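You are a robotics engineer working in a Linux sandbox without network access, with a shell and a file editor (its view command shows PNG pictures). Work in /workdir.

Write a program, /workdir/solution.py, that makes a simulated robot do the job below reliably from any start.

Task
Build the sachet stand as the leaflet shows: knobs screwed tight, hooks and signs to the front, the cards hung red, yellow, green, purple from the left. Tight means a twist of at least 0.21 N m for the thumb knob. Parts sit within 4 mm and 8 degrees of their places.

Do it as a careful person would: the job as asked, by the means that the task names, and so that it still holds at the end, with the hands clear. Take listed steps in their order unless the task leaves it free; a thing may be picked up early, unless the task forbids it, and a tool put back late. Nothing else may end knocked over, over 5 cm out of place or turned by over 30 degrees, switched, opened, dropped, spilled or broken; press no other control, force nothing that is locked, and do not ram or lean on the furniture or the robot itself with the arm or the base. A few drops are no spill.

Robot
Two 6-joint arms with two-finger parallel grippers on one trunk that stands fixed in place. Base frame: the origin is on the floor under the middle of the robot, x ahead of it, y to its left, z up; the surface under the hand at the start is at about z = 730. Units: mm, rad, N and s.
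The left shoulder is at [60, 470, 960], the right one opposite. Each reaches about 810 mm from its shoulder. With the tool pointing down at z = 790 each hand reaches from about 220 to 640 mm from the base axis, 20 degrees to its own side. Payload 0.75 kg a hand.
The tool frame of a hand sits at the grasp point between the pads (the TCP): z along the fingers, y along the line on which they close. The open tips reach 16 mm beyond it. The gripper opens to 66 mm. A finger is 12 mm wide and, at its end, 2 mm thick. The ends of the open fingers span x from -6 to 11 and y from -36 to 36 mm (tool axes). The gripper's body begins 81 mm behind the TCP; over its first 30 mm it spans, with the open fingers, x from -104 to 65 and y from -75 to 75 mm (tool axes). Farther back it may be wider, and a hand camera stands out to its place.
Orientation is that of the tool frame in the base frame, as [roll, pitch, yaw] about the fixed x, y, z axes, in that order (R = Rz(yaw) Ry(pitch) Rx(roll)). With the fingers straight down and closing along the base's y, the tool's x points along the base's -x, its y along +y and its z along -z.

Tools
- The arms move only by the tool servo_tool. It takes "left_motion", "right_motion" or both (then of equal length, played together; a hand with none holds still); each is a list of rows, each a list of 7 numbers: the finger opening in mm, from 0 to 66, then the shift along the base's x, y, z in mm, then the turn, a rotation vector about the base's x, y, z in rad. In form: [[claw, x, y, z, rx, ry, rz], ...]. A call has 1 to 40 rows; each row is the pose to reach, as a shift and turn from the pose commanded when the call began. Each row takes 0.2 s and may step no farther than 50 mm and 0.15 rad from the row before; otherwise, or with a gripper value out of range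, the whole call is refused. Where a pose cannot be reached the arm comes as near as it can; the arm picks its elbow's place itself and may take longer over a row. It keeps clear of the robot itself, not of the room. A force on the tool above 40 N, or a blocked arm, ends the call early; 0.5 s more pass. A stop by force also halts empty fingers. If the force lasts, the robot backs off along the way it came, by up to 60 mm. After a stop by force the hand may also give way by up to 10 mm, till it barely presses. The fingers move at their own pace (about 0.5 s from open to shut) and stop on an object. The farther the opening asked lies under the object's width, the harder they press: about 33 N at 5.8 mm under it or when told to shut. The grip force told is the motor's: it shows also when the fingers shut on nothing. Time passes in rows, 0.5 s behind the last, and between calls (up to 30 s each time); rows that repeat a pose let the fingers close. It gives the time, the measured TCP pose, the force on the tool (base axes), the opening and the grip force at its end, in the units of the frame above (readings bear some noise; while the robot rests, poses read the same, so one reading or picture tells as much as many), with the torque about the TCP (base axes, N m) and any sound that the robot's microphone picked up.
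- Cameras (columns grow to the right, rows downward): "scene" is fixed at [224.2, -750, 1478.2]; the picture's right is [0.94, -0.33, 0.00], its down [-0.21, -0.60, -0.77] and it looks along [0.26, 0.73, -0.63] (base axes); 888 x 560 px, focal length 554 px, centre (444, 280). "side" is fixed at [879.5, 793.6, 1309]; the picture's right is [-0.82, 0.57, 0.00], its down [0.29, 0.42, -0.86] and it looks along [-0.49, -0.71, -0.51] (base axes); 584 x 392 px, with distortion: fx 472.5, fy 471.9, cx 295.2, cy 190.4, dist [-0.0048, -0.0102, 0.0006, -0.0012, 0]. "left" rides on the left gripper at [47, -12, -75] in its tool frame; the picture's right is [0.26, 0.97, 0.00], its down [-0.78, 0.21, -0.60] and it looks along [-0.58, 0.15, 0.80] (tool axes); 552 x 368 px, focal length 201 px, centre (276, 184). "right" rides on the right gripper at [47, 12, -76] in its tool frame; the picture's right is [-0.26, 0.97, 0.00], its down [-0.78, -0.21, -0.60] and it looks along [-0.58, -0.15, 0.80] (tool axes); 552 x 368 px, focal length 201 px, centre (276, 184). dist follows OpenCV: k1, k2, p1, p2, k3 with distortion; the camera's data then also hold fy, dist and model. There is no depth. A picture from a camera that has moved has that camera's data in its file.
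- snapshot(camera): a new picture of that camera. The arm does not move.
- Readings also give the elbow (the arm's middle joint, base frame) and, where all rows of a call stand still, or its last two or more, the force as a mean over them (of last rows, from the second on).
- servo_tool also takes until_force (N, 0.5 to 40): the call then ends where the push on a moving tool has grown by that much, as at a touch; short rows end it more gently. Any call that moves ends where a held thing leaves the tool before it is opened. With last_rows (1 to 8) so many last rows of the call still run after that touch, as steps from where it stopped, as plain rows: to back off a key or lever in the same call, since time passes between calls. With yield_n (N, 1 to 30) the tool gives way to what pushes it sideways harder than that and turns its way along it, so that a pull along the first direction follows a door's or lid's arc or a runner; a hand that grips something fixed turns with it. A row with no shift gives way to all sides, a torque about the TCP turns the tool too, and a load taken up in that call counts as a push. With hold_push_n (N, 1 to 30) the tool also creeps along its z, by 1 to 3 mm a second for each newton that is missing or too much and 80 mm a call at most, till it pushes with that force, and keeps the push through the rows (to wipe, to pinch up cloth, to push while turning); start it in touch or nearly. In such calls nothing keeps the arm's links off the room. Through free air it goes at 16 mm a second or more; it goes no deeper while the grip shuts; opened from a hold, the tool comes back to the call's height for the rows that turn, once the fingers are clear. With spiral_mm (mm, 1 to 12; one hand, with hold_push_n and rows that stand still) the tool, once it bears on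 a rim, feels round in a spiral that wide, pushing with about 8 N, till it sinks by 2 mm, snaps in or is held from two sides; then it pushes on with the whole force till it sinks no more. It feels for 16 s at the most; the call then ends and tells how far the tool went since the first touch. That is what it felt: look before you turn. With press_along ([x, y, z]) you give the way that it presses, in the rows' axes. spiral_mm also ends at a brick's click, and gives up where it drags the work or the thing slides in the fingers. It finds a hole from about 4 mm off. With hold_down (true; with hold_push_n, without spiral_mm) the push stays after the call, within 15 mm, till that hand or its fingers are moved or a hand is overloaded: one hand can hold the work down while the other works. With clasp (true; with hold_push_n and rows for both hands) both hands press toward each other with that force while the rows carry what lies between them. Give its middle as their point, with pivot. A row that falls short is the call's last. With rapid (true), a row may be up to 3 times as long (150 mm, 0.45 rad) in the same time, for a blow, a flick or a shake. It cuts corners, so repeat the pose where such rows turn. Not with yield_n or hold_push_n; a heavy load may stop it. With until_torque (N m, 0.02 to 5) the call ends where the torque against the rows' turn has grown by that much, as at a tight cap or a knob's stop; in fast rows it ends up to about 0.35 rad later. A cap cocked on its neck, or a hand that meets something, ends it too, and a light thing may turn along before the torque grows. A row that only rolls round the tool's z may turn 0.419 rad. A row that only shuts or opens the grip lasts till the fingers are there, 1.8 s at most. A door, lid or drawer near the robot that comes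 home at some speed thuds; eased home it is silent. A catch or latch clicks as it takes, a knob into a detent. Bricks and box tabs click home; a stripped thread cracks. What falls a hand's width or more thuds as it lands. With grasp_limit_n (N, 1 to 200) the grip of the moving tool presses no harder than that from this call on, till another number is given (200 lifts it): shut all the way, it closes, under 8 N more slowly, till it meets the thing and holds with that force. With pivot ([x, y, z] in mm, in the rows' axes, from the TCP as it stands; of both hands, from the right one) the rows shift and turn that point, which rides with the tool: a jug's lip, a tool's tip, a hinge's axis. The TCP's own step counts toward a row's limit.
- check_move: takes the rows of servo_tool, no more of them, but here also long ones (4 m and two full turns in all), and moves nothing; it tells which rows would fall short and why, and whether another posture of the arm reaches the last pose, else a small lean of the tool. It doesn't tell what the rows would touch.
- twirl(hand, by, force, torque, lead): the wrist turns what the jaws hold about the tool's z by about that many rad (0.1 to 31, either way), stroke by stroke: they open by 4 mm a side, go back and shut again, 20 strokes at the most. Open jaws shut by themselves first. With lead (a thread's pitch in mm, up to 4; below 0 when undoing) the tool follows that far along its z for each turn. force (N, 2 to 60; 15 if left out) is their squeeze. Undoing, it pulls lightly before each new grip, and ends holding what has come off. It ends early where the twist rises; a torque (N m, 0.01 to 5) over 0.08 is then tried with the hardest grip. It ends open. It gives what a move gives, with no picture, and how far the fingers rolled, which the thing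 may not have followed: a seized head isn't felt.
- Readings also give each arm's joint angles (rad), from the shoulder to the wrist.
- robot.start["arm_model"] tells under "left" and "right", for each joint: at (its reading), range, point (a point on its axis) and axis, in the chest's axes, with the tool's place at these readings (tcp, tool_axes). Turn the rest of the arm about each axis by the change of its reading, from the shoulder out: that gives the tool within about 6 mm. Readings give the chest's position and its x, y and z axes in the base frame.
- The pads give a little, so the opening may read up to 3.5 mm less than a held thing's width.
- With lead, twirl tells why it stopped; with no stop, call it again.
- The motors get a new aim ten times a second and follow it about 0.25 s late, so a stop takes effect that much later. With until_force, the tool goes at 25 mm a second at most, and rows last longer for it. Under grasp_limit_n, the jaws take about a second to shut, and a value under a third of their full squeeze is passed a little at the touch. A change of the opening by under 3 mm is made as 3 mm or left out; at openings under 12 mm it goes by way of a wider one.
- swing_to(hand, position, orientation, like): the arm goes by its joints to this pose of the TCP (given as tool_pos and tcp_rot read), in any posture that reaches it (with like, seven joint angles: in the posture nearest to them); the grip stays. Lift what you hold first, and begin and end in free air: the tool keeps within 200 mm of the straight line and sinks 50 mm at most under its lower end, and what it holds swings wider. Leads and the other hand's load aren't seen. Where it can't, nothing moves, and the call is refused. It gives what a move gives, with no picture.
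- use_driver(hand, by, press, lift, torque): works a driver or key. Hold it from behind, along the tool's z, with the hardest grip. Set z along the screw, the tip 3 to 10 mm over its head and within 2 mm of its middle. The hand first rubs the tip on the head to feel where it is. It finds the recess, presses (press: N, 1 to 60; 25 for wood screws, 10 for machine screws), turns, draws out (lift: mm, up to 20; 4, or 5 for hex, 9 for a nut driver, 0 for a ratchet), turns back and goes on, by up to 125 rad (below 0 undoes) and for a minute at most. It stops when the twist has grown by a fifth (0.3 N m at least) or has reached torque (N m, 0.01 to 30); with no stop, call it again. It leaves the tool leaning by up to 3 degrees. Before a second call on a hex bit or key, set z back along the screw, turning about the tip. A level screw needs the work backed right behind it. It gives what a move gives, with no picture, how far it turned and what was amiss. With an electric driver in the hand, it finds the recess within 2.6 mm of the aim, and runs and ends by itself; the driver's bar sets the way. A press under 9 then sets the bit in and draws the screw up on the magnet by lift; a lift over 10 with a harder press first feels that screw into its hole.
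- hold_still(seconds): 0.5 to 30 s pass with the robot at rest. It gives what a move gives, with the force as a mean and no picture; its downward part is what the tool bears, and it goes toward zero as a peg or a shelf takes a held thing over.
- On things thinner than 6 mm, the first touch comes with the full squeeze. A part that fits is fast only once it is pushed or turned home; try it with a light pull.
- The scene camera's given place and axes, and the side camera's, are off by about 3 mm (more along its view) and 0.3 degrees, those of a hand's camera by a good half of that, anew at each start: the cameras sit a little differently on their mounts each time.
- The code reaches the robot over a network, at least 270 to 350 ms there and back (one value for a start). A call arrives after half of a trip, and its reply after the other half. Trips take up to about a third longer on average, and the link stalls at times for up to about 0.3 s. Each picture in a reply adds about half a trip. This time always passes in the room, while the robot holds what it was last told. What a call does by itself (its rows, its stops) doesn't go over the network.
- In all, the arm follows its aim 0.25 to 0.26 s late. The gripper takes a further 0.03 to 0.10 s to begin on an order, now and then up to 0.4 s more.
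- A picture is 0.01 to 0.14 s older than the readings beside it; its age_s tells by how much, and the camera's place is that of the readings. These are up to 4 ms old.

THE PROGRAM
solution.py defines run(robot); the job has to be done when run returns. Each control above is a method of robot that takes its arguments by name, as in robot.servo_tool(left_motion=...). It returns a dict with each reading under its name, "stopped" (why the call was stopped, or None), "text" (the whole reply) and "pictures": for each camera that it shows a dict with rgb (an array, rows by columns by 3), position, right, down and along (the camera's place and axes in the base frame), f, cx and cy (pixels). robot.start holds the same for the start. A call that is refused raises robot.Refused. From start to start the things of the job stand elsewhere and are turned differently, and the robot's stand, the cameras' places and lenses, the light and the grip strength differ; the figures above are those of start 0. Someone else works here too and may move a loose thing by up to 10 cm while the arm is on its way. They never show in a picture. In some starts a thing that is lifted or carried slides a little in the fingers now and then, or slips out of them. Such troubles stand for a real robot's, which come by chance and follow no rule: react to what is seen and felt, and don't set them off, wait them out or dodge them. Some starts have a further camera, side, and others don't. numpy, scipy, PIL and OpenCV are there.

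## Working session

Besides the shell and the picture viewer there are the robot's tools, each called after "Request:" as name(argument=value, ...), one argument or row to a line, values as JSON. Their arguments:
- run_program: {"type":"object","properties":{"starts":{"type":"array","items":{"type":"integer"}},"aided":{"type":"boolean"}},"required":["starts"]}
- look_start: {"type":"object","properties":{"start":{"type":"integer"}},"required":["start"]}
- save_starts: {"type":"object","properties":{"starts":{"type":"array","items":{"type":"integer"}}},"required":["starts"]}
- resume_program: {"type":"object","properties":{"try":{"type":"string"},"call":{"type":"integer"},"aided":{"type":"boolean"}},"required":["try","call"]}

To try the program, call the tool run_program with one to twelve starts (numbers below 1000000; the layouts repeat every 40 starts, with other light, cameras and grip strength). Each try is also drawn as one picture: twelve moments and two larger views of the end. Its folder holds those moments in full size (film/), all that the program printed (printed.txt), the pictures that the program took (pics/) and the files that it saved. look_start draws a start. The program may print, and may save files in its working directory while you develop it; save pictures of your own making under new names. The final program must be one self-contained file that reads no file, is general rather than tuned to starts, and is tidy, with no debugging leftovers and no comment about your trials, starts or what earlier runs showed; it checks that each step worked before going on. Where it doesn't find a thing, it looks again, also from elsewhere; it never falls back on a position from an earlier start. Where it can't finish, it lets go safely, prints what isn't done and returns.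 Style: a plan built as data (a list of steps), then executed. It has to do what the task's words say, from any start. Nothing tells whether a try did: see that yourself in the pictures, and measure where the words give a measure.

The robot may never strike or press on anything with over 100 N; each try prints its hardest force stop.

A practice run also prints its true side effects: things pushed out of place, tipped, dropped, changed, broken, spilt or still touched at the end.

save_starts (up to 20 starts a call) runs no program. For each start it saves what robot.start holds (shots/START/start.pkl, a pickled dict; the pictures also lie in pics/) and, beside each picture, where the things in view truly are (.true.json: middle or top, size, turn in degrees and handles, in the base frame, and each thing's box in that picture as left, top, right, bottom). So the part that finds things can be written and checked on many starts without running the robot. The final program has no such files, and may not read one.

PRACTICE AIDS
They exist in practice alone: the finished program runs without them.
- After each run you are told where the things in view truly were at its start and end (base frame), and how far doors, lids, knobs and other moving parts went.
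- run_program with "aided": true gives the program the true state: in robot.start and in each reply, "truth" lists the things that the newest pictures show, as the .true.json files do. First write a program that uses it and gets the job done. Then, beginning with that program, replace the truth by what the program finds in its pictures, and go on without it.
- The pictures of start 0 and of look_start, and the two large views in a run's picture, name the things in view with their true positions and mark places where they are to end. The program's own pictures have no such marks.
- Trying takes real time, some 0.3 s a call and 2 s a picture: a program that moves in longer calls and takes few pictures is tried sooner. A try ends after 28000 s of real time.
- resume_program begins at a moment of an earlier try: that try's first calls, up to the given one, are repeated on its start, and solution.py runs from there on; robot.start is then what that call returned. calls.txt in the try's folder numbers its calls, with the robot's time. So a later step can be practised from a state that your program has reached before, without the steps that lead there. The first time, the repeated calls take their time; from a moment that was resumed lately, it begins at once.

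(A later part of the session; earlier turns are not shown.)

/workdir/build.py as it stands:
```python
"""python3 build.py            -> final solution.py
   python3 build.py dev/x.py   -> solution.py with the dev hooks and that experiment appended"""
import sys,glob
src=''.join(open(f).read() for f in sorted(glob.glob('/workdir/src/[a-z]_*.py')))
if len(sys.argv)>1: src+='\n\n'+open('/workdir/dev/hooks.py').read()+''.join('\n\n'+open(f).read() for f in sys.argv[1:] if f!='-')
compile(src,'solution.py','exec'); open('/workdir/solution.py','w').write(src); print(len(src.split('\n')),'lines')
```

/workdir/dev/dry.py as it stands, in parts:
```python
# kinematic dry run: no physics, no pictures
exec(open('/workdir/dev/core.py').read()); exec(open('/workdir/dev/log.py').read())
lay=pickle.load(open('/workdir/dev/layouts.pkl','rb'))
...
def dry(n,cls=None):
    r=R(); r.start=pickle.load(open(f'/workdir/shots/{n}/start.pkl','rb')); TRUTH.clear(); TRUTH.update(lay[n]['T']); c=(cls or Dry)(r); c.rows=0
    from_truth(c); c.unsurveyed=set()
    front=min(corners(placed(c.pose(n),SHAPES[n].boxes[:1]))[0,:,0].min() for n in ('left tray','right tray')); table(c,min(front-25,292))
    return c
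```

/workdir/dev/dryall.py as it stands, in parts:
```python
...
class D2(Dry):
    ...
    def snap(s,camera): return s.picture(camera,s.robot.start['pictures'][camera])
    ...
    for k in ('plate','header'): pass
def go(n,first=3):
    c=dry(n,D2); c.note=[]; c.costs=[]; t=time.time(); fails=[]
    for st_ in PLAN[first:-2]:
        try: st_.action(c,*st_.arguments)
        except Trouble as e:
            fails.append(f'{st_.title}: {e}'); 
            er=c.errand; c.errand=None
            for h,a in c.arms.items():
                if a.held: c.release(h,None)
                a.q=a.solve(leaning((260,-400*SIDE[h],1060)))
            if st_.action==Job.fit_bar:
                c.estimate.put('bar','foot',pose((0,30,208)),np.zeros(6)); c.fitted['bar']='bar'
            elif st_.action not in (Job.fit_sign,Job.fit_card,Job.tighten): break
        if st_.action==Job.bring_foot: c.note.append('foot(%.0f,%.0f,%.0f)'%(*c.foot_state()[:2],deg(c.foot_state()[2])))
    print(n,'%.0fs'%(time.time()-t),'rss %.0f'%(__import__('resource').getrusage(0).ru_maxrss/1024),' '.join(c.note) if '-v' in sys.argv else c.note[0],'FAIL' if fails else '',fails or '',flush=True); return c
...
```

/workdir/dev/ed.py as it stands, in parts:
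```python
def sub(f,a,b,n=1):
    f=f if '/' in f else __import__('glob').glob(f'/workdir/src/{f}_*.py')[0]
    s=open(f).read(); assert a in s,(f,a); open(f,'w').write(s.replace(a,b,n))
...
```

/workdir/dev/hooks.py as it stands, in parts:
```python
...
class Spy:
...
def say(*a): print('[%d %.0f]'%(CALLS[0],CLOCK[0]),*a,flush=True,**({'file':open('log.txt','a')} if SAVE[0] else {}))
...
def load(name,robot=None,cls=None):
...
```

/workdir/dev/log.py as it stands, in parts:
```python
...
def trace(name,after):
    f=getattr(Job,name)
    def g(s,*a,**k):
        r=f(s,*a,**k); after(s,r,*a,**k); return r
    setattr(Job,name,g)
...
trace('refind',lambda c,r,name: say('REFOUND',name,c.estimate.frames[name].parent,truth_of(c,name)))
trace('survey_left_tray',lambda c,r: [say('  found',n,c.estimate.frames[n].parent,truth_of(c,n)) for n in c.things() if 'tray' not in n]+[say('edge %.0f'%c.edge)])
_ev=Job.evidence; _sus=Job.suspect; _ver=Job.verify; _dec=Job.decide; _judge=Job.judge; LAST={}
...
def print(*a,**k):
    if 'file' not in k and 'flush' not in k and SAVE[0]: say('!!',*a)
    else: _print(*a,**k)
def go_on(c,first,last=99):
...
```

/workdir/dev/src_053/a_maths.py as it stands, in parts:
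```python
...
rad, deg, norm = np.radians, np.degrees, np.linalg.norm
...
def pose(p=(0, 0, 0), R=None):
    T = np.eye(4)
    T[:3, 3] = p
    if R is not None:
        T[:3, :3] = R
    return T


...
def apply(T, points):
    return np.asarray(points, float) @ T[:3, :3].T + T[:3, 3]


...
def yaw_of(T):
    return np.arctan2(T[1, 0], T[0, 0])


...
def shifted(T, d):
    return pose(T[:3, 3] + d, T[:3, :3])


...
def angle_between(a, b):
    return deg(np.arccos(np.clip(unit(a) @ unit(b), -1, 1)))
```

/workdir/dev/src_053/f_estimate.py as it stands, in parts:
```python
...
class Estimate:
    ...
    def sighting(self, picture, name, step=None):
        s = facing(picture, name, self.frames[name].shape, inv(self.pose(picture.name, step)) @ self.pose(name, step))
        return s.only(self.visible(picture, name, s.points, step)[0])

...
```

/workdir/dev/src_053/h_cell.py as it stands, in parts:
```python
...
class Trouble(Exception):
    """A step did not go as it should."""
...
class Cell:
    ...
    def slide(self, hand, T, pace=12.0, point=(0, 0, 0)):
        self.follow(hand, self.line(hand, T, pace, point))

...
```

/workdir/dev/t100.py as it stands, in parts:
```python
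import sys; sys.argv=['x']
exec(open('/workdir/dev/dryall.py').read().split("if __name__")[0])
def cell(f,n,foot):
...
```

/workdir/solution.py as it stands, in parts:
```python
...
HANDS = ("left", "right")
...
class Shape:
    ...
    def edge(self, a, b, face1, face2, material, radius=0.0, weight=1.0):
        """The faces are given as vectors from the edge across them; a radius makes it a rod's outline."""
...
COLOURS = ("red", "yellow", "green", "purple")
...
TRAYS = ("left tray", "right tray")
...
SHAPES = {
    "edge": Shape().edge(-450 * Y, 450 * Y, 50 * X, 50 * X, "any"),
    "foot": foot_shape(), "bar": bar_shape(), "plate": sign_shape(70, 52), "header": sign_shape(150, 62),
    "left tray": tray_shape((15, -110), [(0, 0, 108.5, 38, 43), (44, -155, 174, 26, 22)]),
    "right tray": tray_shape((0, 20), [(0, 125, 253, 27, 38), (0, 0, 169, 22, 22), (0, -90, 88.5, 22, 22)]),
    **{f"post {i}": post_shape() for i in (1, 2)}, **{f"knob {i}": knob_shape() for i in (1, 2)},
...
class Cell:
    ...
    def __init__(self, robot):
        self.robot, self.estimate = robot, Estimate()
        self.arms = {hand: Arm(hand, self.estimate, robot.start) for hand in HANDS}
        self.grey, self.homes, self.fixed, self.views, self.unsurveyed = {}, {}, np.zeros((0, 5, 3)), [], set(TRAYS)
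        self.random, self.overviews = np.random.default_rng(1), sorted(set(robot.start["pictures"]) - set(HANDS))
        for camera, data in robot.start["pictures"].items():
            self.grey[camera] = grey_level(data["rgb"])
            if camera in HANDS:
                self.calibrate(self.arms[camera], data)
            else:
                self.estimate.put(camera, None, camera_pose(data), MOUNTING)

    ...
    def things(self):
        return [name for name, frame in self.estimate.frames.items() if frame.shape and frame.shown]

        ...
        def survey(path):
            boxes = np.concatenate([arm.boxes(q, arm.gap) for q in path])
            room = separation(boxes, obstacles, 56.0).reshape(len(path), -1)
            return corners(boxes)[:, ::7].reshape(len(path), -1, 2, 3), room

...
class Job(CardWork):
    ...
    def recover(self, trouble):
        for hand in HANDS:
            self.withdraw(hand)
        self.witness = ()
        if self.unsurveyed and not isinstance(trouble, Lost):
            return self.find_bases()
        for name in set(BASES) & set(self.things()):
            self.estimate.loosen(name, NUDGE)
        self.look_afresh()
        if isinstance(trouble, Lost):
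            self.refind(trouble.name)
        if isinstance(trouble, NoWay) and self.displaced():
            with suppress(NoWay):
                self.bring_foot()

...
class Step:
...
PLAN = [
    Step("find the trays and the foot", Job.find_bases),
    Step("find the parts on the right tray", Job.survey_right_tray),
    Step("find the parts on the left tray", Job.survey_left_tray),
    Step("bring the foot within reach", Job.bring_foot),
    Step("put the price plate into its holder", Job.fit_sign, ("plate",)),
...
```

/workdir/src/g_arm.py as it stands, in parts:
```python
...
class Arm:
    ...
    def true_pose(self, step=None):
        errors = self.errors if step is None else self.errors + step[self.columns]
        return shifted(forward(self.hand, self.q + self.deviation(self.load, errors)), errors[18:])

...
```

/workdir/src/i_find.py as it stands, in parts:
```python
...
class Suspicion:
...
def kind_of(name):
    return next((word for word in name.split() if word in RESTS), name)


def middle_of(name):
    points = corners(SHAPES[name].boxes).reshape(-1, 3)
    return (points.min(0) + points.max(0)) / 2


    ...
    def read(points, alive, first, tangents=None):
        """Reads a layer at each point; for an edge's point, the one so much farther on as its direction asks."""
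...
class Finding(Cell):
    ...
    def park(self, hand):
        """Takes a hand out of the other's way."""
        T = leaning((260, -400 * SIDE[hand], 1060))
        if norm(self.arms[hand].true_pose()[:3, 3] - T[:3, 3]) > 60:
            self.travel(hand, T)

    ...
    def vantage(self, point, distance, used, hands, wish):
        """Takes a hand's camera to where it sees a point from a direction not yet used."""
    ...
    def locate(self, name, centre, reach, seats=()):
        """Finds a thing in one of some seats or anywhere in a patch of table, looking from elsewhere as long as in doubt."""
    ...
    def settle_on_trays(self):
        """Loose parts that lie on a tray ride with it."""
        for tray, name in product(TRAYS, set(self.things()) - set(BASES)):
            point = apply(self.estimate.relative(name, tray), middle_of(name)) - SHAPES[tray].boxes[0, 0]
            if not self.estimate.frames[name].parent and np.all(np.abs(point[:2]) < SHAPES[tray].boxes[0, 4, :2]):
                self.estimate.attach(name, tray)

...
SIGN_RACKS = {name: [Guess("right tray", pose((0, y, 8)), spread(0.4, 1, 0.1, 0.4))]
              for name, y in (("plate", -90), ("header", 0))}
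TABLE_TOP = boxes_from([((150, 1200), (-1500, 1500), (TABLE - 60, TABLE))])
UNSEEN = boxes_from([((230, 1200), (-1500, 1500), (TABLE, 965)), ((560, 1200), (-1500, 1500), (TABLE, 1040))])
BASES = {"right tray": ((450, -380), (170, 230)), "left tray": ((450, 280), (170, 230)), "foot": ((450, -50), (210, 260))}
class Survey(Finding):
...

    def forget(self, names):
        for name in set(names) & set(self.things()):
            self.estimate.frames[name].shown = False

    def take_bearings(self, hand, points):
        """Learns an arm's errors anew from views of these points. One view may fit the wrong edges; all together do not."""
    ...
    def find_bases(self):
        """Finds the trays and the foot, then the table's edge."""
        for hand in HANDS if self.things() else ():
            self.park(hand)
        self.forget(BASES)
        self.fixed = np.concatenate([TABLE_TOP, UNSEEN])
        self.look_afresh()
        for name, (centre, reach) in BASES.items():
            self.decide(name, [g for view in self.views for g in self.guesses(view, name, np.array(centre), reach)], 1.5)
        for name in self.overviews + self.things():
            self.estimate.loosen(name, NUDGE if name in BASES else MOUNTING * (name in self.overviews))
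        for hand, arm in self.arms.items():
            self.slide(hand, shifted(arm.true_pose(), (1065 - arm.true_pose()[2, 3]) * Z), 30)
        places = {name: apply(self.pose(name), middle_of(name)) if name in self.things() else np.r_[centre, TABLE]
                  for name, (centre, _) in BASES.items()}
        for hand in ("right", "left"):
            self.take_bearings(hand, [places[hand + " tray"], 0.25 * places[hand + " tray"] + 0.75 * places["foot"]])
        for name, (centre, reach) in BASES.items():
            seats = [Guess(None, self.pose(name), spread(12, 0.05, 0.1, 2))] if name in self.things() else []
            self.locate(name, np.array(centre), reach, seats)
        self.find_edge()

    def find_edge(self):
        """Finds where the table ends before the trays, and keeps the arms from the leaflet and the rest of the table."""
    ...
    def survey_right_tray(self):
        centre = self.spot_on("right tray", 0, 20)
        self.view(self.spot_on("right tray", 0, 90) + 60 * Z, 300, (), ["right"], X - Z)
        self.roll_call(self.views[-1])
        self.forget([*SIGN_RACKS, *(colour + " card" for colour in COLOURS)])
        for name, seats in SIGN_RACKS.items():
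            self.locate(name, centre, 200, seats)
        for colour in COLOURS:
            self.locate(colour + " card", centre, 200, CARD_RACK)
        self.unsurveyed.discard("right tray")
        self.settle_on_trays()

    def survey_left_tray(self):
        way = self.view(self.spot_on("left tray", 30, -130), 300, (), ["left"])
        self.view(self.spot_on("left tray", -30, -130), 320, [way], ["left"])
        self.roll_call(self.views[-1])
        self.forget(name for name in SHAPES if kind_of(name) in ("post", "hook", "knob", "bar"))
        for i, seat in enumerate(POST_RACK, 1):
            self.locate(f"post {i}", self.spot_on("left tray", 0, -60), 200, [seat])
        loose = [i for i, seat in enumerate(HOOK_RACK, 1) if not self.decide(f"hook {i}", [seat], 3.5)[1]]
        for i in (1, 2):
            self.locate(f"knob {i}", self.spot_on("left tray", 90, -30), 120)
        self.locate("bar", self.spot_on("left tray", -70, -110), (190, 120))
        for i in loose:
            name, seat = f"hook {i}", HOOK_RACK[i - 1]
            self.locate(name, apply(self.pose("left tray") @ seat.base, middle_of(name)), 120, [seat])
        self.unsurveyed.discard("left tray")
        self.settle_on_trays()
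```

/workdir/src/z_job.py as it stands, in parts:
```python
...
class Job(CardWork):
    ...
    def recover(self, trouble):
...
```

```bash
cd /workdir; python3 - <<'E'
exec(open('/workdir/dev/ed.py').read())
sub('z','''        if self.unsurveyed and not isinstance(trouble, Lost):
            return self.find_bases()
''','')
sub('z','''    Step("find the trays and the foot", Job.find_bases),
    Step("find the parts on the right tray", Job.survey_right_tray),
    Step("find the parts on the left tray", Job.survey_left_tray),
''','''    Step("find the trays, the foot and the parts", Job.survey),
''')
sub('i','''    def forget(self, names):
        for name in set(names) & set(self.things()):
            self.estimate.frames[name].shown = False

''','''    def survey(self):
        """Finds everything. Nothing that an earlier attempt took for true is kept, for it may be why that one failed."""
        for hand in HANDS if self.things() else ():
            self.park(hand)
        for name in self.things():
            self.estimate.frames[name].shown = False
        self.fixed, self.unsurveyed = np.concatenate([TABLE_TOP, UNSEEN]), set(TRAYS)
        self.find_bases()
        self.find_edge()
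        self.survey_right_tray()
        self.survey_left_tray()
        self.settle_on_trays()

''')
sub('i','''        """Finds the trays and the foot, then the table's edge."""
        for hand in HANDS if self.things() else ():
            self.park(hand)
        self.forget(BASES)
        self.fixed = np.concatenate([TABLE_TOP, UNSEEN])
''','''        """Finds the trays and the foot, first with the fixed cameras and then from closer by."""
''')
sub('i','''            self.locate(name, np.array(centre), reach, seats)
        self.find_edge()
''','''            self.locate(name, np.array(centre), reach, seats)
''')
sub('i','''        self.forget([*SIGN_RACKS, *(colour + " card" for colour in COLOURS)])
''','')
sub('i','''        self.forget(name for name in SHAPES if kind_of(name) in ("post", "hook", "knob", "bar"))
''','')
sub('i','''        self.unsurveyed.discard("right tray")
        self.settle_on_trays()
''','''        self.unsurveyed.discard("right tray")
''')
sub('i','''        self.unsurveyed.discard("left tray")
        self.settle_on_trays()
''','''        self.unsurveyed.discard("left tray")
''')
sub('h','''        self.grey, self.homes, self.fixed, self.views, self.unsurveyed = {}, {}, np.zeros((0, 5, 3)), [], set(TRAYS)
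''','''        self.grey, self.homes, self.fixed, self.views, self.unsurveyed = {}, {}, np.zeros((0, 5, 3)), [], set()
''')
sub('/workdir/dev/dryall.py','def go(n,first=3)','def go(n,first=1)')
sub('/workdir/dev/log.py',"trace('survey_left_tray',","trace('survey',")
E
python3 build.py; awk 'length>125' solution.py; python3 dev/unused.py; sed -n '/^class Survey/,$p' src/i_find.py; cat dev/dry.py | head -50
```

```text
3215 lines
[]
never loaded ['_', 'hang', 'lay_bar', 'run']
methods unused ['lay_bar', 'hang']
class Survey(Finding):
    def spot_on(self, name, x, y):
        return apply(self.pose(name), (x, y, 8))

    def survey(self):
        """Finds everything. Nothing that an earlier attempt took for true is kept, for it may be why that one failed."""
        for hand in HANDS if self.things() else ():
            self.park(hand)
        for name in self.things():
            self.estimate.frames[name].shown = False
        self.fixed, self.unsurveyed = np.concatenate([TABLE_TOP, UNSEEN]), set(TRAYS)
        self.find_bases()
        self.find_edge()
        self.survey_right_tray()
        self.survey_left_tray()
        self.settle_on_trays()

    def take_bearings(self, hand, points):
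        """Learns an arm's errors anew from views of these points. One view may fit the wrong edges; all together do not."""
        self.arms[hand].forget_errors()
        views = [self.keep(self.snap(self.vantage(point, 420, (), [hand], -Z).hand)) for point in points]
        before, trials = self.estimate.save(), []
        for order in [views, views[::-1]] * 2:
            merit = sum((fit.merit - 0.5) * np.sqrt(sum(fit.counts.values())) for fit in map(self.take_in, order))
            trials.append((merit, self.estimate.save()))
            self.estimate.restore(before)
        self.estimate.restore(max(trials, key=merit_of)[1])

    def find_bases(self):
        """Finds the trays and the foot, first with the fixed cameras and then from closer by."""
        self.look_afresh()
        for name, (centre, reach) in BASES.items():
            self.decide(name, [g for view in self.views for g in self.guesses(view, name, np.array(centre), reach)], 1.5)
        for name in self.overviews + self.things():
            self.estimate.loosen(name, NUDGE if name in BASES else MOUNTING * (name in self.overviews))
        for hand, arm in self.arms.items():
            self.slide(hand, shifted(arm.true_pose(), (1065 - arm.true_pose()[2, 3]) * Z), 30)
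        places = {name: apply(self.pose(name), middle_of(name)) if name in self.things() else np.r_[centre, TABLE]
                  for name, (centre, _) in BASES.items()}
        for hand in ("right", "left"):
            self.take_bearings(hand, [places[hand + " tray"], 0.25 * places[hand + " tray"] + 0.75 * places["foot"]])
        for name, (centre, reach) in BASES.items():
            seats = [Guess(None, self.pose(name), spread(12, 0.05, 0.1, 2))] if name in self.things() else []
            self.locate(name, np.array(centre), reach, seats)

    def find_edge(self):
        """Finds where the table ends before the trays, and keeps the arms from the leaflet and the rest of the table."""
        trays = np.array([corners(placed(self.pose(n), SHAPES[n].boxes[:1]))[0] for n in TRAYS])
        front, back, middle = trays[..., 0].min(), trays[..., 0].max(), trays[..., 1].mean()
        guesses = [Guess(None, pose((front - d, middle, TABLE)), [9, 0, 0.3, 0, 0, 0.01]) for d in (20, 45, 70)]
        before, trials = self.estimate.save(), []
        for guess in guesses:
            trials.append((self.judge("edge", guess).sum(), self.pose("edge")[0, 3]))
            self.estimate.restore(before)
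        merit, edge = max(trials)
        self.edge = min(edge, front - 10) if merit > 2 else front - 15
        self.fixed = np.concatenate([TABLE_TOP, boxes_from([
            ((back + 40, 1200), (middle - 280, middle + 280), (TABLE, 1020)),
            ((back + 170, 1200), (-1500, 1500), (TABLE, 1500)),
            ((edge, 1200), (-1500, trays[..., 1].min() - 70), (TABLE, 930)),
            ((edge, 1200), (trays[..., 1].max() + 260, 1500), (TABLE, 1100))])])

    def survey_right_tray(self):
        centre = self.spot_on("right tray", 0, 20)
        self.view(self.spot_on("right tray", 0, 90) + 60 * Z, 300, (), ["right"], X - Z)
        self.roll_call(self.views[-1])
        for name, seats in SIGN_RACKS.items():
            self.locate(name, centre, 200, seats)
        for colour in COLOURS:
            self.locate(colour + " card", centre, 200, CARD_RACK)
        self.unsurveyed.discard("right tray")

    def survey_left_tray(self):
        way = self.view(self.spot_on("left tray", 30, -130), 300, (), ["left"])
        self.view(self.spot_on("left tray", -30, -130), 320, [way], ["left"])
        self.roll_call(self.views[-1])
        for i, seat in enumerate(POST_RACK, 1):
            self.locate(f"post {i}", self.spot_on("left tray", 0, -60), 200, [seat])
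        loose = [i for i, seat in enumerate(HOOK_RACK, 1) if not self.decide(f"hook {i}", [seat], 3.5)[1]]
        for i in (1, 2):
            self.locate(f"knob {i}", self.spot_on("left tray", 90, -30), 120)
        self.locate("bar", self.spot_on("left tray", -70, -110), (190, 120))
        for i in loose:
            name, seat = f"hook {i}", HOOK_RACK[i - 1]
            self.locate(name, apply(self.pose("left tray") @ seat.base, middle_of(name)), 120, [seat])
        self.unsurveyed.discard("left tray")
# kinematic dry run: no physics, no pictures
exec(open('/workdir/dev/core.py').read()); exec(open('/workdir/dev/log.py').read())
lay=pickle.load(open('/workdir/dev/layouts.pkl','rb'))
class R:
    class Refused(Exception): pass
VERB=[False]; _say=say
def say(*a):
    if VERB[0]: _say(*a)
class Dry(Job):
    def call(s,control,**k): return {'stopped':None,'text':''}
    def follow(s,hand,path,free=True,**k):
        a=s.arms[hand]; s.rows+=len(path)+6; a.q=np.array(path[-1]); a.load=gravity_load(hand,a.q); a.command=forward(hand,a.q)
    urge=lambda s,hand,path,*a: s.follow(hand,path)
    def send(s,*a,**k): return None
    def regain_step(s,hand): s.arms[hand].in_step=True
    def fingers(s,hand,opening,**k):
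        a=s.arms[hand]; a.opening=opening; a.gap=opening if opening else 31; return a.gap
    def park_(s): pass
    def look(s,camera,names,*a,**k): return Fit(None,None,0,dict.fromkeys(names,1.0),dict.fromkeys(names,100))
def dry(n,cls=None):
    r=R(); r.start=pickle.load(open(f'/workdir/shots/{n}/start.pkl','rb')); TRUTH.clear(); TRUTH.update(lay[n]['T']); c=(cls or Dry)(r); c.rows=0
    from_truth(c); c.unsurveyed=set()
    front=min(corners(placed(c.pose(n),SHAPES[n].boxes[:1]))[0,:,0].min() for n in ('left tray','right tray')); table(c,min(front-25,292))
    return c
```

```bash
cd /workdir/dev; cat > t54.py <<'E'
import sys; sys.argv=['x']
exec(open('/workdir/dev/dryall.py').read().split("if __name__")[0])
out=[]
for n in range(40):
    if not os.path.exists(f'/workdir/shots/{n}/start.pkl'): continue
    c=dry(n,D2)
    for t in c.things():
        if t not in BASES: c.estimate.frames[t].shown=False
    c.fixed,c.unsurveyed=np.concatenate([TABLE_TOP,UNSEEN]),set(TRAYS)
    for hand,arm in c.arms.items(): c.slide(hand,shifted(arm.true_pose(),(1065-arm.true_pose()[2,3])*Z),30)
    P={k:apply(c.pose(k),middle_of(k)) for k in BASES}; s=''
    for hand in ('right','left'):
        for p in (P[hand+' tray'],.25*P[hand+' tray']+.75*P['foot']):
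            try:
                o=c.vantage(p,420,(),[hand],-Z); pic=c.snap(hand); cnt=[len(c.estimate.sighting(pic,k).points) for k in (hand+' tray','foot')]
                s+=' %d/%d:%d,%d'%(o.cost,angle_between(o.way,-Z),*cnt)
            except Trouble as e: s+=' FAIL '+str(e)
    out.append('%d%s'%(n,s))
print('\n'.join(' | '.join(out[i:i+2]) for i in range(0,len(out),2)))
E
export OMP_NUM_THREADS=1; time python3 t54.py
```

```text
0 2/0:344,204 4/0:219,367 2/0:260,114 6/18:209,234 | 1 2/0:331,0 6/18:376,267 2/0:246,0 2/0:203,327
2 2/0:348,0 4/0:223,330 3/0:241,10 6/18:189,215 | 3 2/0:337,122 4/0:206,327 2/0:257,130 6/18:219,205
4 4/0:353,102 1/0:152,312 6/0:244,0 9/18:260,287 | 5 2/0:340,0 1/0:172,302 3/0:243,0 6/18:236,282
6 4/0:339,225 6/18:240,251 4/0:254,0 6/18:196,281 | 7 4/0:359,179 6/18:266,272 5/0:243,0 6/18:161,310
8 2/0:344,0 1/0:188,318 3/0:250,0 6/18:259,275 | 9 1/0:352,84 4/0:146,283 5/0:249,69 6/18:294,298
10 2/0:357,0 1/0:219,334 3/0:252,0 6/18:234,257 | 11 2/0:333,58 3/0:171,355 2/0:264,159 6/18:226,268
12 2/0:340,10 2/0:216,307 2/0:259,56 6/18:191,262 | 13 2/0:345,55 6/18:210,265 3/0:246,56 5/0:194,330
14 2/0:345,0 3/0:243,365 3/0:252,0 6/18:211,256 | 15 2/0:345,60 1/0:184,315 3/0:249,0 6/18:257,273
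16 4/0:342,51 4/0:150,347 4/0:257,24 6/18:239,281 | 17 2/0:333,26 6/18:208,298 2/0:262,194 6/18:288,247
18 3/0:340,52 2/0:210,286 6/0:265,140 6/18:177,325 | 19 3/0:350,176 2/0:184,354 6/0:269,104 6/18:195,285
20 2/0:343,5 6/18:233,231 2/0:253,0 3/0:202,349 | 21 2/0:335,15 3/0:136,313 3/0:257,43 6/18:220,289
22 2/0:343,25 6/18:302,271 5/0:267,79 6/18:186,270 | 23 3/0:344,99 6/18:338,286 6/0:265,65 6/18:288,273
24 2/0:340,31 2/0:162,288 3/0:257,36 6/18:219,324 | 25 2/0:332,2 4/0:246,246 2/0:264,29 6/18:193,338
26 2/0:354,253 6/18:254,275 2/0:256,263 6/18:235,271 | 27 2/0:344,0 6/18:207,222 3/0:249,34 6/18:248,264
28 5/0:359,324 6/18:237,283 6/0:257,174 6/18:180,267 | 29 2/0:340,134 6/18:222,274 2/0:263,125 6/18:208,347
30 2/0:349,62 6/18:305,262 2/0:260,0 6/18:227,226 | 31 4/0:340,131 6/18:350,304 4/0:251,0 6/18:195,269
32 3/0:344,62 1/0:157,347 7/18:248,143 9/18:240,307 | 33 2/0:348,0 6/18:281,295 2/0:254,61 3/0:215,338
34 4/0:350,199 3/0:193,305 6/0:265,88 6/18:184,270 | 35 2/0:350,26 6/18:172,250 4/0:248,27 6/18:158,265
36 2/0:342,6 2/0:223,257 2/0:260,66 6/18:188,297 | 37 2/0:349,0 6/18:293,285 6/0:263,122 6/18:157,267
38 3/0:346,178 1/0:208,275 4/0:246,10 6/18:284,264 | 39 1/0:332,125 6/18:241,239 2/0:248,0 3/0:205,353
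real	0m19.494s
user	0m18.581s
sys	0m0.246s
```

```bash
cd /workdir; cat > dev/x54.py <<'E'
def run(robot):
    c=Job(Spy(robot)); go_on(c,0,1)
    say('AGAIN'); c.recover(Trouble('x')); go_on(c,0,1)
    raise RuntimeError('survey only')
E
python3 build.py dev/log.py dev/x54.py; rm -rf dev/src_053; cp -r src dev/src_054
```

```text
3398 lines
```

Request:
run_program(
  starts=[101,92,99,61,73,84],
  aided=true,
)

```text
start 101: the program crashed; ended at 172 s after 58 calls; force stops 0; side effects: none; picture: runs/054_start101/film.png
truly, at the start (base frame, mm): sachet stand foot middle [500.0, -59.0, 755.0], turned -72.0 degrees; sachet price plate middle [346.0, -389.0, 764.0], turned -89.0 degrees; cross bar middle [445.0, 377.0, 753.0], turned 10.0 degrees; square post middle [562.0, 343.0, 851.0], turned -80.0 degrees; square post middle [573.0, 274.0, 851.0], turned -80.0 degrees; display hook middle [379.0, 308.0, 754.0], turned -80.0 degrees; display hook middle [387.0, 260.0, 754.0], turned -80.0 degrees; display hook middle [395.0, 213.0, 754.0], turned -80.0 degrees; display hook middle [403.0, 166.0, 754.0], turned -80.0 degrees; spice header middle [436.0, -387.0, 769.0], turned -89.0 degrees; chilli sachet card middle [561.0, -352.0, 813.0], turned -89.0 degrees; turmeric sachet card middle [563.0, -480.0, 813.0], turned -89.0 degrees; mint sachet card middle [559.0, -288.0, 813.0], turned -89.0 degrees; masala sachet card middle [562.0, -416.0, 813.0], turned -89.0 degrees; thumb knob middle [589.0, 211.0, 746.0], turned -80.0 degrees; thumb knob middle [527.0, 211.0, 746.0], turned 140.0 degrees
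truly, at the end (base frame, mm): sachet stand foot middle [500.0, -59.0, 755.0], turned -72.0 degrees; sachet price plate middle [346.0, -389.0, 764.0], turned -89.0 degrees; cross bar middle [445.0, 377.0, 753.0], turned 10.0 degrees; square post middle [562.0, 343.0, 851.0], turned -80.0 degrees; square post middle [573.0, 274.0, 851.0], turned -80.0 degrees; display hook middle [379.0, 308.0, 754.0], turned -80.0 degrees; display hook middle [387.0, 260.0, 754.0], turned -80.0 degrees; display hook middle [395.0, 213.0, 754.0], turned -80.0 degrees; display hook middle [403.0, 166.0, 754.0], turned -80.0 degrees; spice header middle [436.0, -387.0, 769.0], turned -89.0 degrees; chilli sachet card middle [561.0, -352.0, 813.0], turned -89.0 degrees; turmeric sachet card middle [563.0, -480.0, 813.0], turned -89.0 degrees; mint sachet card middle [559.0, -288.0, 813.0], turned -89.0 degrees; masala sachet card middle [562.0, -416.0, 813.0], turned -89.0 degrees; thumb knob middle [589.0, 211.0, 746.0], turned -80.0 degrees; thumb knob middle [527.0, 211.0, 746.0], turned 140.0 degrees
done; cpu 15
done; cpu 28
Traceback (most recent call last):
  File "solution.py", line 3397, in run
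    raise RuntimeError('survey only')
RuntimeError: survey only

start 92: the program crashed; ended at 175 s after 66 calls; force stops 0; side effects: none; picture: runs/054_start92/film.png
truly, at the start (base frame, mm): sachet stand foot middle [444.0, -26.0, 755.0], turned 28.0 degrees; sachet price plate middle [334.0, -375.0, 764.0], turned -84.0 degrees; cross bar middle [452.0, 419.0, 745.0], turned 98.0 degrees; square post middle [554.0, 337.0, 851.0], turned -87.0 degrees; square post middle [558.0, 267.0, 851.0], turned -87.0 degrees; display hook middle [369.0, 322.0, 754.0], turned -87.0 degrees; display hook middle [372.0, 274.0, 754.0], turned -87.0 degrees; display hook middle [374.0, 226.0, 754.0], turned -87.0 degrees; display hook middle [377.0, 178.0, 754.0], turned -87.0 degrees; spice header middle [423.0, -367.0, 769.0], turned -84.0 degrees; chilli sachet card middle [545.0, -323.0, 813.0], turned -84.0 degrees; turmeric sachet card middle [557.0, -450.0, 813.0], turned -84.0 degrees; mint sachet card middle [538.0, -259.0, 813.0], turned -84.0 degrees; masala sachet card middle [551.0, -386.0, 813.0], turned -84.0 degrees; thumb knob middle [567.0, 203.0, 746.0], turned -87.0 degrees; thumb knob middle [497.0, 199.0, 746.0], turned -87.0 degrees
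truly, at the end (base frame, mm): sachet stand foot middle [444.0, -26.0, 755.0], turned 28.0 degrees; sachet price plate middle [334.0, -375.0, 764.0], turned -84.0 degrees; cross bar middle [452.0, 419.0, 745.0], turned 98.0 degrees; square post middle [554.0, 337.0, 851.0], turned -87.0 degrees; square post middle [558.0, 267.0, 851.0], turned -87.0 degrees; display hook middle [369.0, 322.0, 754.0], turned -87.0 degrees; display hook middle [372.0, 274.0, 754.0], turned -87.0 degrees; display hook middle [374.0, 226.0, 754.0], turned -87.0 degrees; display hook middle [377.0, 178.0, 754.0], turned -87.0 degrees; spice header middle [423.0, -367.0, 769.0], turned -84.0 degrees; chilli sachet card middle [545.0, -323.0, 813.0], turned -84.0 degrees; turmeric sachet card middle [557.0, -450.0, 813.0], turned -84.0 degrees; mint sachet card middle [538.0, -259.0, 813.0], turned -84.0 degrees; masala sachet card middle [551.0, -386.0, 813.0], turned -84.0 degrees; thumb knob middle [567.0, 203.0, 746.0], turned -87.0 degrees; thumb knob middle [497.0, 199.0, 746.0], turned -87.0 degrees
done; cpu 15
done; cpu 28
Traceback (most recent call last):
  File "solution.py", line 3397, in run
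    raise RuntimeError('survey only')
RuntimeError: survey only

start 99: the program crashed; ended at 143 s after 52 calls; force stops 0; side effects: none; picture: runs/054_start99/film.png
truly, at the start (base frame, mm): sachet stand foot middle [494.0, -71.0, 755.0], turned -17.0 degrees; sachet price plate middle [386.0, -374.0, 764.0], turned -89.0 degrees; cross bar middle [482.0, 405.0, 749.0], turned -2.0 degrees; square post middle [612.0, 303.0, 851.0], turned -98.0 degrees; square post middle [602.0, 233.0, 851.0], turned -98.0 degrees; display hook middle [427.0, 323.0, 754.0], turned -98.0 degrees; display hook middle [420.0, 276.0, 754.0], turned -98.0 degrees; display hook middle [414.0, 228.0, 754.0], turned -98.0 degrees; display hook middle [407.0, 181.0, 754.0], turned -98.0 degrees; spice header middle [476.0, -372.0, 769.0], turned -89.0 degrees; chilli sachet card middle [601.0, -338.0, 813.0], turned -89.0 degrees; turmeric sachet card middle [603.0, -466.0, 813.0], turned -89.0 degrees; mint sachet card middle [600.0, -274.0, 813.0], turned -89.0 degrees; masala sachet card middle [602.0, -402.0, 813.0], turned -89.0 degrees; thumb knob middle [593.0, 176.0, 746.0], turned -74.0 degrees; thumb knob middle [529.0, 178.0, 746.0], turned -98.0 degrees
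truly, at the end (base frame, mm): sachet stand foot middle [494.0, -71.0, 755.0], turned -17.0 degrees; sachet price plate middle [386.0, -374.0, 764.0], turned -89.0 degrees; cross bar middle [482.0, 405.0, 749.0], turned -2.0 degrees; square post middle [612.0, 303.0, 851.0], turned -98.0 degrees; square post middle [602.0, 233.0, 851.0], turned -98.0 degrees; display hook middle [427.0, 323.0, 754.0], turned -98.0 degrees; display hook middle [420.0, 276.0, 754.0], turned -98.0 degrees; display hook middle [414.0, 228.0, 754.0], turned -98.0 degrees; display hook middle [407.0, 181.0, 754.0], turned -98.0 degrees; spice header middle [476.0, -372.0, 769.0], turned -89.0 degrees; chilli sachet card middle [601.0, -338.0, 813.0], turned -89.0 degrees; turmeric sachet card middle [603.0, -466.0, 813.0], turned -89.0 degrees; mint sachet card middle [600.0, -274.0, 813.0], turned -89.0 degrees; masala sachet card middle [602.0, -402.0, 813.0], turned -89.0 degrees; thumb knob middle [593.0, 176.0, 746.0], turned -74.0 degrees; thumb knob middle [529.0, 178.0, 746.0], turned -98.0 degrees
done; cpu 16
done; cpu 28
Traceback (most recent call last):
  File "solution.py", line 3397, in run
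    raise RuntimeError('survey only')
RuntimeError: survey only

start 61: the program crashed; ended at 149 s after 55 calls; force stops 0; side effects: none; picture: runs/054_start61/film.png
truly, at the start (base frame, mm): sachet stand foot middle [500.0, -59.0, 755.0], turned -72.0 degrees; sachet price plate middle [346.0, -389.0, 764.0], turned -89.0 degrees; cross bar middle [445.0, 377.0, 753.0], turned 10.0 degrees; square post middle [562.0, 343.0, 851.0], turned -80.0 degrees; square post middle [573.0, 274.0, 851.0], turned -80.0 degrees; display hook middle [379.0, 308.0, 754.0], turned -80.0 degrees; display hook middle [387.0, 260.0, 754.0], turned -80.0 degrees; display hook middle [395.0, 213.0, 754.0], turned -80.0 degrees; display hook middle [403.0, 166.0, 754.0], turned -80.0 degrees; spice header middle [436.0, -387.0, 769.0], turned -89.0 degrees; chilli sachet card middle [561.0, -352.0, 813.0], turned -89.0 degrees; turmeric sachet card middle [563.0, -480.0, 813.0], turned -89.0 degrees; mint sachet card middle [559.0, -288.0, 813.0], turned -89.0 degrees; masala sachet card middle [562.0, -416.0, 813.0], turned -89.0 degrees; thumb knob middle [589.0, 211.0, 746.0], turned -80.0 degrees; thumb knob middle [527.0, 211.0, 746.0], turned 140.0 degrees
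truly, at the end (base frame, mm): sachet stand foot middle [500.0, -59.0, 755.0], turned -72.0 degrees; sachet price plate middle [346.0, -389.0, 764.0], turned -89.0 degrees; cross bar middle [445.0, 377.0, 753.0], turned 10.0 degrees; square post middle [562.0, 343.0, 851.0], turned -80.0 degrees; square post middle [573.0, 274.0, 851.0], turned -80.0 degrees; display hook middle [379.0, 308.0, 754.0], turned -80.0 degrees; display hook middle [387.0, 260.0, 754.0], turned -80.0 degrees; display hook middle [395.0, 213.0, 754.0], turned -80.0 degrees; display hook middle [403.0, 166.0, 754.0], turned -80.0 degrees; spice header middle [436.0, -387.0, 769.0], turned -89.0 degrees; chilli sachet card middle [561.0, -352.0, 813.0], turned -89.0 degrees; turmeric sachet card middle [563.0, -480.0, 813.0], turned -89.0 degrees; mint sachet card middle [559.0, -288.0, 813.0], turned -89.0 degrees; masala sachet card middle [562.0, -416.0, 813.0], turned -89.0 degrees; thumb knob middle [589.0, 211.0, 746.0], turned -80.0 degrees; thumb knob middle [527.0, 211.0, 746.0], turned 140.0 degrees
done; cpu 12
done; cpu 25
Traceback (most recent call last):
  File "solution.py", line 3397, in run
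    raise RuntimeError('survey only')
RuntimeError: survey only

start 73: the program crashed; ended at 146 s after 62 calls; force stops 0; side effects: none; picture: runs/054_start73/film.png
truly, at the start (base frame, mm): sachet stand foot middle [436.0, 59.0, 755.0], turned 43.0 degrees; sachet price plate middle [337.0, -264.0, 764.0], turned -95.0 degrees; cross bar middle [430.0, 486.0, 753.0], turned -171.0 degrees; square post middle [548.0, 433.0, 851.0], turned -84.0 degrees; square post middle [555.0, 363.0, 851.0], turned -84.0 degrees; display hook middle [364.0, 410.0, 754.0], turned -84.0 degrees; display hook middle [368.0, 362.0, 754.0], turned -84.0 degrees; display hook middle [373.0, 314.0, 754.0], turned -84.0 degrees; display hook middle [378.0, 267.0, 754.0], turned -84.0 degrees; spice header middle [426.0, -272.0, 769.0], turned -95.0 degrees; chilli sachet card middle [554.0, -252.0, 813.0], turned -95.0 degrees; turmeric sachet card middle [542.0, -379.0, 813.0], turned -95.0 degrees; mint sachet card middle [560.0, -188.0, 813.0], turned -95.0 degrees; masala sachet card middle [548.0, -315.0, 813.0], turned -95.0 degrees; thumb knob middle [566.0, 299.0, 746.0], turned -84.0 degrees; thumb knob middle [507.0, 305.0, 746.0], turned -62.0 degrees
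truly, at the end (base frame, mm): sachet stand foot middle [436.0, 59.0, 755.0], turned 43.0 degrees; sachet price plate middle [337.0, -264.0, 764.0], turned -95.0 degrees; cross bar middle [430.0, 486.0, 753.0], turned -171.0 degrees; square post middle [548.0, 433.0, 851.0], turned -84.0 degrees; square post middle [555.0, 363.0, 851.0], turned -84.0 degrees; display hook middle [364.0, 410.0, 754.0], turned -84.0 degrees; display hook middle [368.0, 362.0, 754.0], turned -84.0 degrees; display hook middle [373.0, 314.0, 754.0], turned -84.0 degrees; display hook middle [378.0, 267.0, 754.0], turned -84.0 degrees; spice header middle [426.0, -272.0, 769.0], turned -95.0 degrees; chilli sachet card middle [554.0, -252.0, 813.0], turned -95.0 degrees; turmeric sachet card middle [542.0, -379.0, 813.0], turned -95.0 degrees; mint sachet card middle [560.0, -188.0, 813.0], turned -95.0 degrees; masala sachet card middle [548.0, -315.0, 813.0], turned -95.0 degrees; thumb knob middle [566.0, 299.0, 746.0], turned -84.0 degrees; thumb knob middle [507.0, 305.0, 746.0], turned -62.0 degrees
done; cpu 16
done; cpu 28
Traceback (most recent call last):
  File "solution.py", line 3397, in run
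    raise RuntimeError('survey only')
RuntimeError: survey only

start 84: the program crashed; ended at 156 s after 52 calls; force stops 0; side effects: none; picture: runs/054_start84/film.png
truly, at the start (base frame, mm): sachet stand foot middle [514.0, -196.0, 755.0], turned -166.0 degrees; sachet price plate middle [387.0, -526.0, 764.0], turned -77.0 degrees; cross bar middle [637.0, 270.0, 741.0], turned -89.0 degrees; square post middle [583.0, 206.0, 851.0], turned -89.0 degrees; square post middle [585.0, 136.0, 851.0], turned -89.0 degrees; display hook middle [425.0, 225.0, 743.0], turned -114.0 degrees; display hook middle [399.0, 149.0, 754.0], turned -89.0 degrees; display hook middle [400.0, 101.0, 754.0], turned -89.0 degrees; display hook middle [443.0, 57.0, 749.0], turned 91.0 degrees; spice header middle [475.0, -506.0, 769.0], turned -77.0 degrees; chilli sachet card middle [589.0, -447.0, 813.0], turned -77.0 degrees; turmeric sachet card middle [618.0, -572.0, 813.0], turned -77.0 degrees; mint sachet card middle [575.0, -384.0, 813.0], turned -77.0 degrees; masala sachet card middle [603.0, -509.0, 813.0], turned -77.0 degrees; thumb knob middle [591.0, 71.0, 746.0], turned -89.0 degrees; thumb knob middle [521.0, 70.0, 746.0], turned -89.0 degrees
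truly, at the end (base frame, mm): sachet stand foot middle [514.0, -196.0, 755.0], turned -166.0 degrees; sachet price plate middle [387.0, -526.0, 764.0], turned -77.0 degrees; cross bar middle [637.0, 270.0, 741.0], turned -89.0 degrees; square post middle [583.0, 206.0, 851.0], turned -89.0 degrees; square post middle [585.0, 136.0, 851.0], turned -89.0 degrees; display hook middle [425.0, 225.0, 743.0], turned -114.0 degrees; display hook middle [399.0, 149.0, 754.0], turned -89.0 degrees; display hook middle [400.0, 101.0, 754.0], turned -89.0 degrees; display hook middle [443.0, 57.0, 749.0], turned 91.0 degrees; spice header middle [475.0, -506.0, 769.0], turned -77.0 degrees; chilli sachet card middle [589.0, -447.0, 813.0], turned -77.0 degrees; turmeric sachet card middle [618.0, -572.0, 813.0], turned -77.0 degrees; mint sachet card middle [575.0, -384.0, 813.0], turned -77.0 degrees; masala sachet card middle [603.0, -509.0, 813.0], turned -77.0 degrees; thumb knob middle [591.0, 71.0, 746.0], turned -89.0 degrees; thumb knob middle [521.0, 70.0, 746.0], turned -89.0 degrees
done; cpu 23
done; cpu 44
Traceback (most recent call last):
  File "solution.py", line 3397, in run
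    raise RuntimeError('survey only')
RuntimeError: survey only
```

```bash
cd /workdir; python3 build.py; python3 - <<'E'
import re,glob,numpy as np
for f in sorted(glob.glob('runs/054_*/log.txt')):
    L=open(f).read().split('AGAIN')
    for part in L:
        rows=re.findall(r'found (.*?) (left tray|right tray|None) est .*? y(-?\d+) t(\d+) truth d\[(.*?)\] y(-?\d+) t(\d+)',part)
        d=np.array([list(map(float,r[4].split())) for r in rows]); e=np.linalg.norm(d,axis=1)
        dy=[(r[0],(int(r[2])-int(r[5])+180)%360-180) for r in rows if 'knob' not in r[0]]
        print(f[5:17],len(rows),'err mean %.1f max %.1f'%(e.mean(),e.max()),rows[e.argmax()][0],'yaw',[x for x in dy if abs(x[1])>4],re.findall(r'!! (.*)',part))
E
./H 54 101 0 20 XXX 130 | head -40
```

```text
3215 lines
[0 0] == 0 find the trays, the foot and the parts rss 122
[2 0] look scene z0.0 (0.0s)
[3 0] look side z0.0 (0.0s)
[3 0] decide right tray False 8 [1.4 1.8] [1.7 1.5]
[3 0] decide left tray True 8 [2.2 1.4] [1.5 2.1]
[3 0] decide foot True 8 [2.5 2.6] [2.5 2.6]
[12 25] look view 0 z1.7 foot:83/139 (0.1s)
[12 25] look view 1 z3.6 LT:98/82 foot:86/278 (0.1s)
[12 25] look view 1 z1.5 LT:96/80 foot:84/279 (0.0s)
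[12 25] look view 0 z1.2 foot:87/140 (0.0s)
[12 25] look view 0 z1.9 foot:88/139 (0.0s)
[12 25] look view 1 z3.7 LT:97/84 foot:87/278 (0.0s)
[12 25] look view 1 z1.5 LT:96/82 foot:84/283 (0.1s)
[12 25] look view 0 z1.1 foot:87/138 (0.0s)
[17 41] look view 2 z3.0 LT:74/265 (0.1s)
[17 41] look view 3 z1.5 LT:74/195 foot:96/355 (0.1s)
[17 41] look view 3 z2.9 LT:72/237 foot:94/289 (0.1s)
[17 41] look view 2 z0.9 LT:72/267 (0.0s)
[17 41] look view 2 z3.1 LT:75/267 (0.1s)
[17 41] look view 3 z1.6 LT:73/196 foot:95/358 (0.0s)
[17 41] look view 3 z2.9 LT:71/235 foot:95/335 (0.1s)
[17 41] look view 2 z1.0 LT:72/265 (0.0s)
[17 41] decide right tray True 12 [ 3.9 -0. -0. 3.9 2.1 1.3] [ 3.8 -0. -0. 3.9 2.1 1.4]
[17 41] decide left tray True 1 [ 2.7 2.1 3.3 -0. 2.1 1.4]
[17 41] decide foot True 1 [ 5.4 -0. 5.1 4.3 2. 2.4]
[20 52] look view 0 z1.2 RT:73/304 foot:66/6 (0.1s)
[20 52] decide plate True 1 [-0. -0. -0. 1.3 0.4 0.7]
[20 52] decide header True 1 [ 3.6 -0. -0. 1.6 0.9 -0. ]
[20 52] decide red card True 4 [ 2.9 -0. -0. -0. 0.8 0.4] [-3.]
[20 52] decide yellow card True 4 [ 3.2 -0. -0. -0. 0.6 -0. ] [-3.]
[20 52] decide green card True 4 [ 2.6 -0. -0. -0. 0.8 0.7] [-3.]
[20 52] decide purple card True 4 [ 2.9 -0. -0. -0. 0.6 -0. ] [-3.1]Traceback (most recent call last):
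  File "<stdin>", line 6, in <module>
    return sqrt(add.reduce(s, axis=axis, keepdims=keepdims))
                ~~~~~~~~~~^^^^^^^^^^^^^^^^^^^^^^^^^^^^^^^^^
numpy.exceptions.AxisError: axis 1 is out of bounds for array of dimension 1
```

```bash
cd /workdir; sed -i "s/^trace('survey',/trace('survey_left_tray',/" dev/log.py; grep -ac "!!" runs/054_*/log.txt | tr '\n' ' '; cd dev; python3 - <<'E'
from rp import *
lay=pickle.load(open('/workdir/dev/layouts.pkl','rb'))
K={'post':'square post','hook':'display hook','knob':'thumb knob','bar':'cross bar','plate':'sachet price plate','header':'spice header','foot':'sachet stand foot','red':'chilli sachet card','yellow':'turmeric sachet card','green':'mint sachet card','purple':'masala sachet card'}
for d in sorted(glob.glob('/workdir/runs/054_*')):
    c=load(d+'/s00.pkl'); T=lay[int(d.split('start')[1])%40]['T']; out=[]
    for n in c.things():
        k=K.get(n.split()[0])
        if k in T:
            m=apply(c.pose(n),middle_of(n)); t=min(T[k],key=lambda t:norm(np.array(t['centre'])-m))
            out.append((norm(np.array(t['centre'])-m),n,(deg(yaw_of(c.pose(n)))-t['yaw']+180)%360-180))
    print(d[-8:],len(out),'mean %.1f'%np.mean([o[0] for o in out]),'max %.1f %s'%max(out)[:2],[(o[1],round(o[2])) for o in out if abs(o[2])>4 and 'knob' not in o[1]])
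E
```

```text
runs/054_start101/log.txt:0 runs/054_start61/log.txt:0 runs/054_start73/log.txt:1 runs/054_start84/log.txt:0 runs/054_start92/log.txt:0 runs/054_start99/log.txt:0 start101 16 mean 3.3 max 5.4 bar []
_start61 16 mean 3.8 max 6.0 yellow card []
_start73 16 mean 2.0 max 2.9 hook 3 []
_start84 16 mean 2.8 max 5.2 hook 1 []
_start92 16 mean 3.8 max 4.7 hook 2 []
_start99 16 mean 1.8 max 2.5 post 1 []
```

```bash
cd /workdir; grep -a -B14 -A6 "!!" runs/054_start73/log.txt | cut -c1-150; diff <(cat src/*.py) solution.py | head -3; tail -12 solution.py
```

```text
[0 0] == 0 find the trays, the foot and the parts rss 122
[2 0]   look scene z0.0  (0.0s)
[3 0]   look side z0.0  (0.0s)
[3 0]   decide right tray True 8 [2.1 3.5] [3.5 2.1]
[3 0]   decide left tray True 8 [1.3 1.8] [1.2 1.7]
[3 0]   decide foot True 8 [3.  3.2] [3.  3.1]
[4 6] !! find the trays, the foot and the parts: the right arm cannot go straight there
[8 10]   look scene z0.4 RT:93/257 LT:73/471 foot:87/289 (0.3s)
[9 10]   look side z1.5 RT:86/165 LT:80/343 foot:94/188 (0.1s)
[15 22]   look scene z0.0  (0.0s)
[16 22]   look side z0.0  (0.0s)
[16 22]   decide right tray True 8 [2.4 3.4] [2.3 3.4]
[16 22]   decide left tray True 8 [1.7 1.3] [1.6 1.3]
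    Step("take the hands clear", Job.clear_hands)]


def run(robot):
    job, steps = Job(robot), list(PLAN)
    while steps and job.carry_out(steps[0]):
        steps.pop(0)
    if steps:
        job.stand_down()
        print("Not done:", "; ".join(step.title for step in steps))
    else:
        print("The stand is built.")
```

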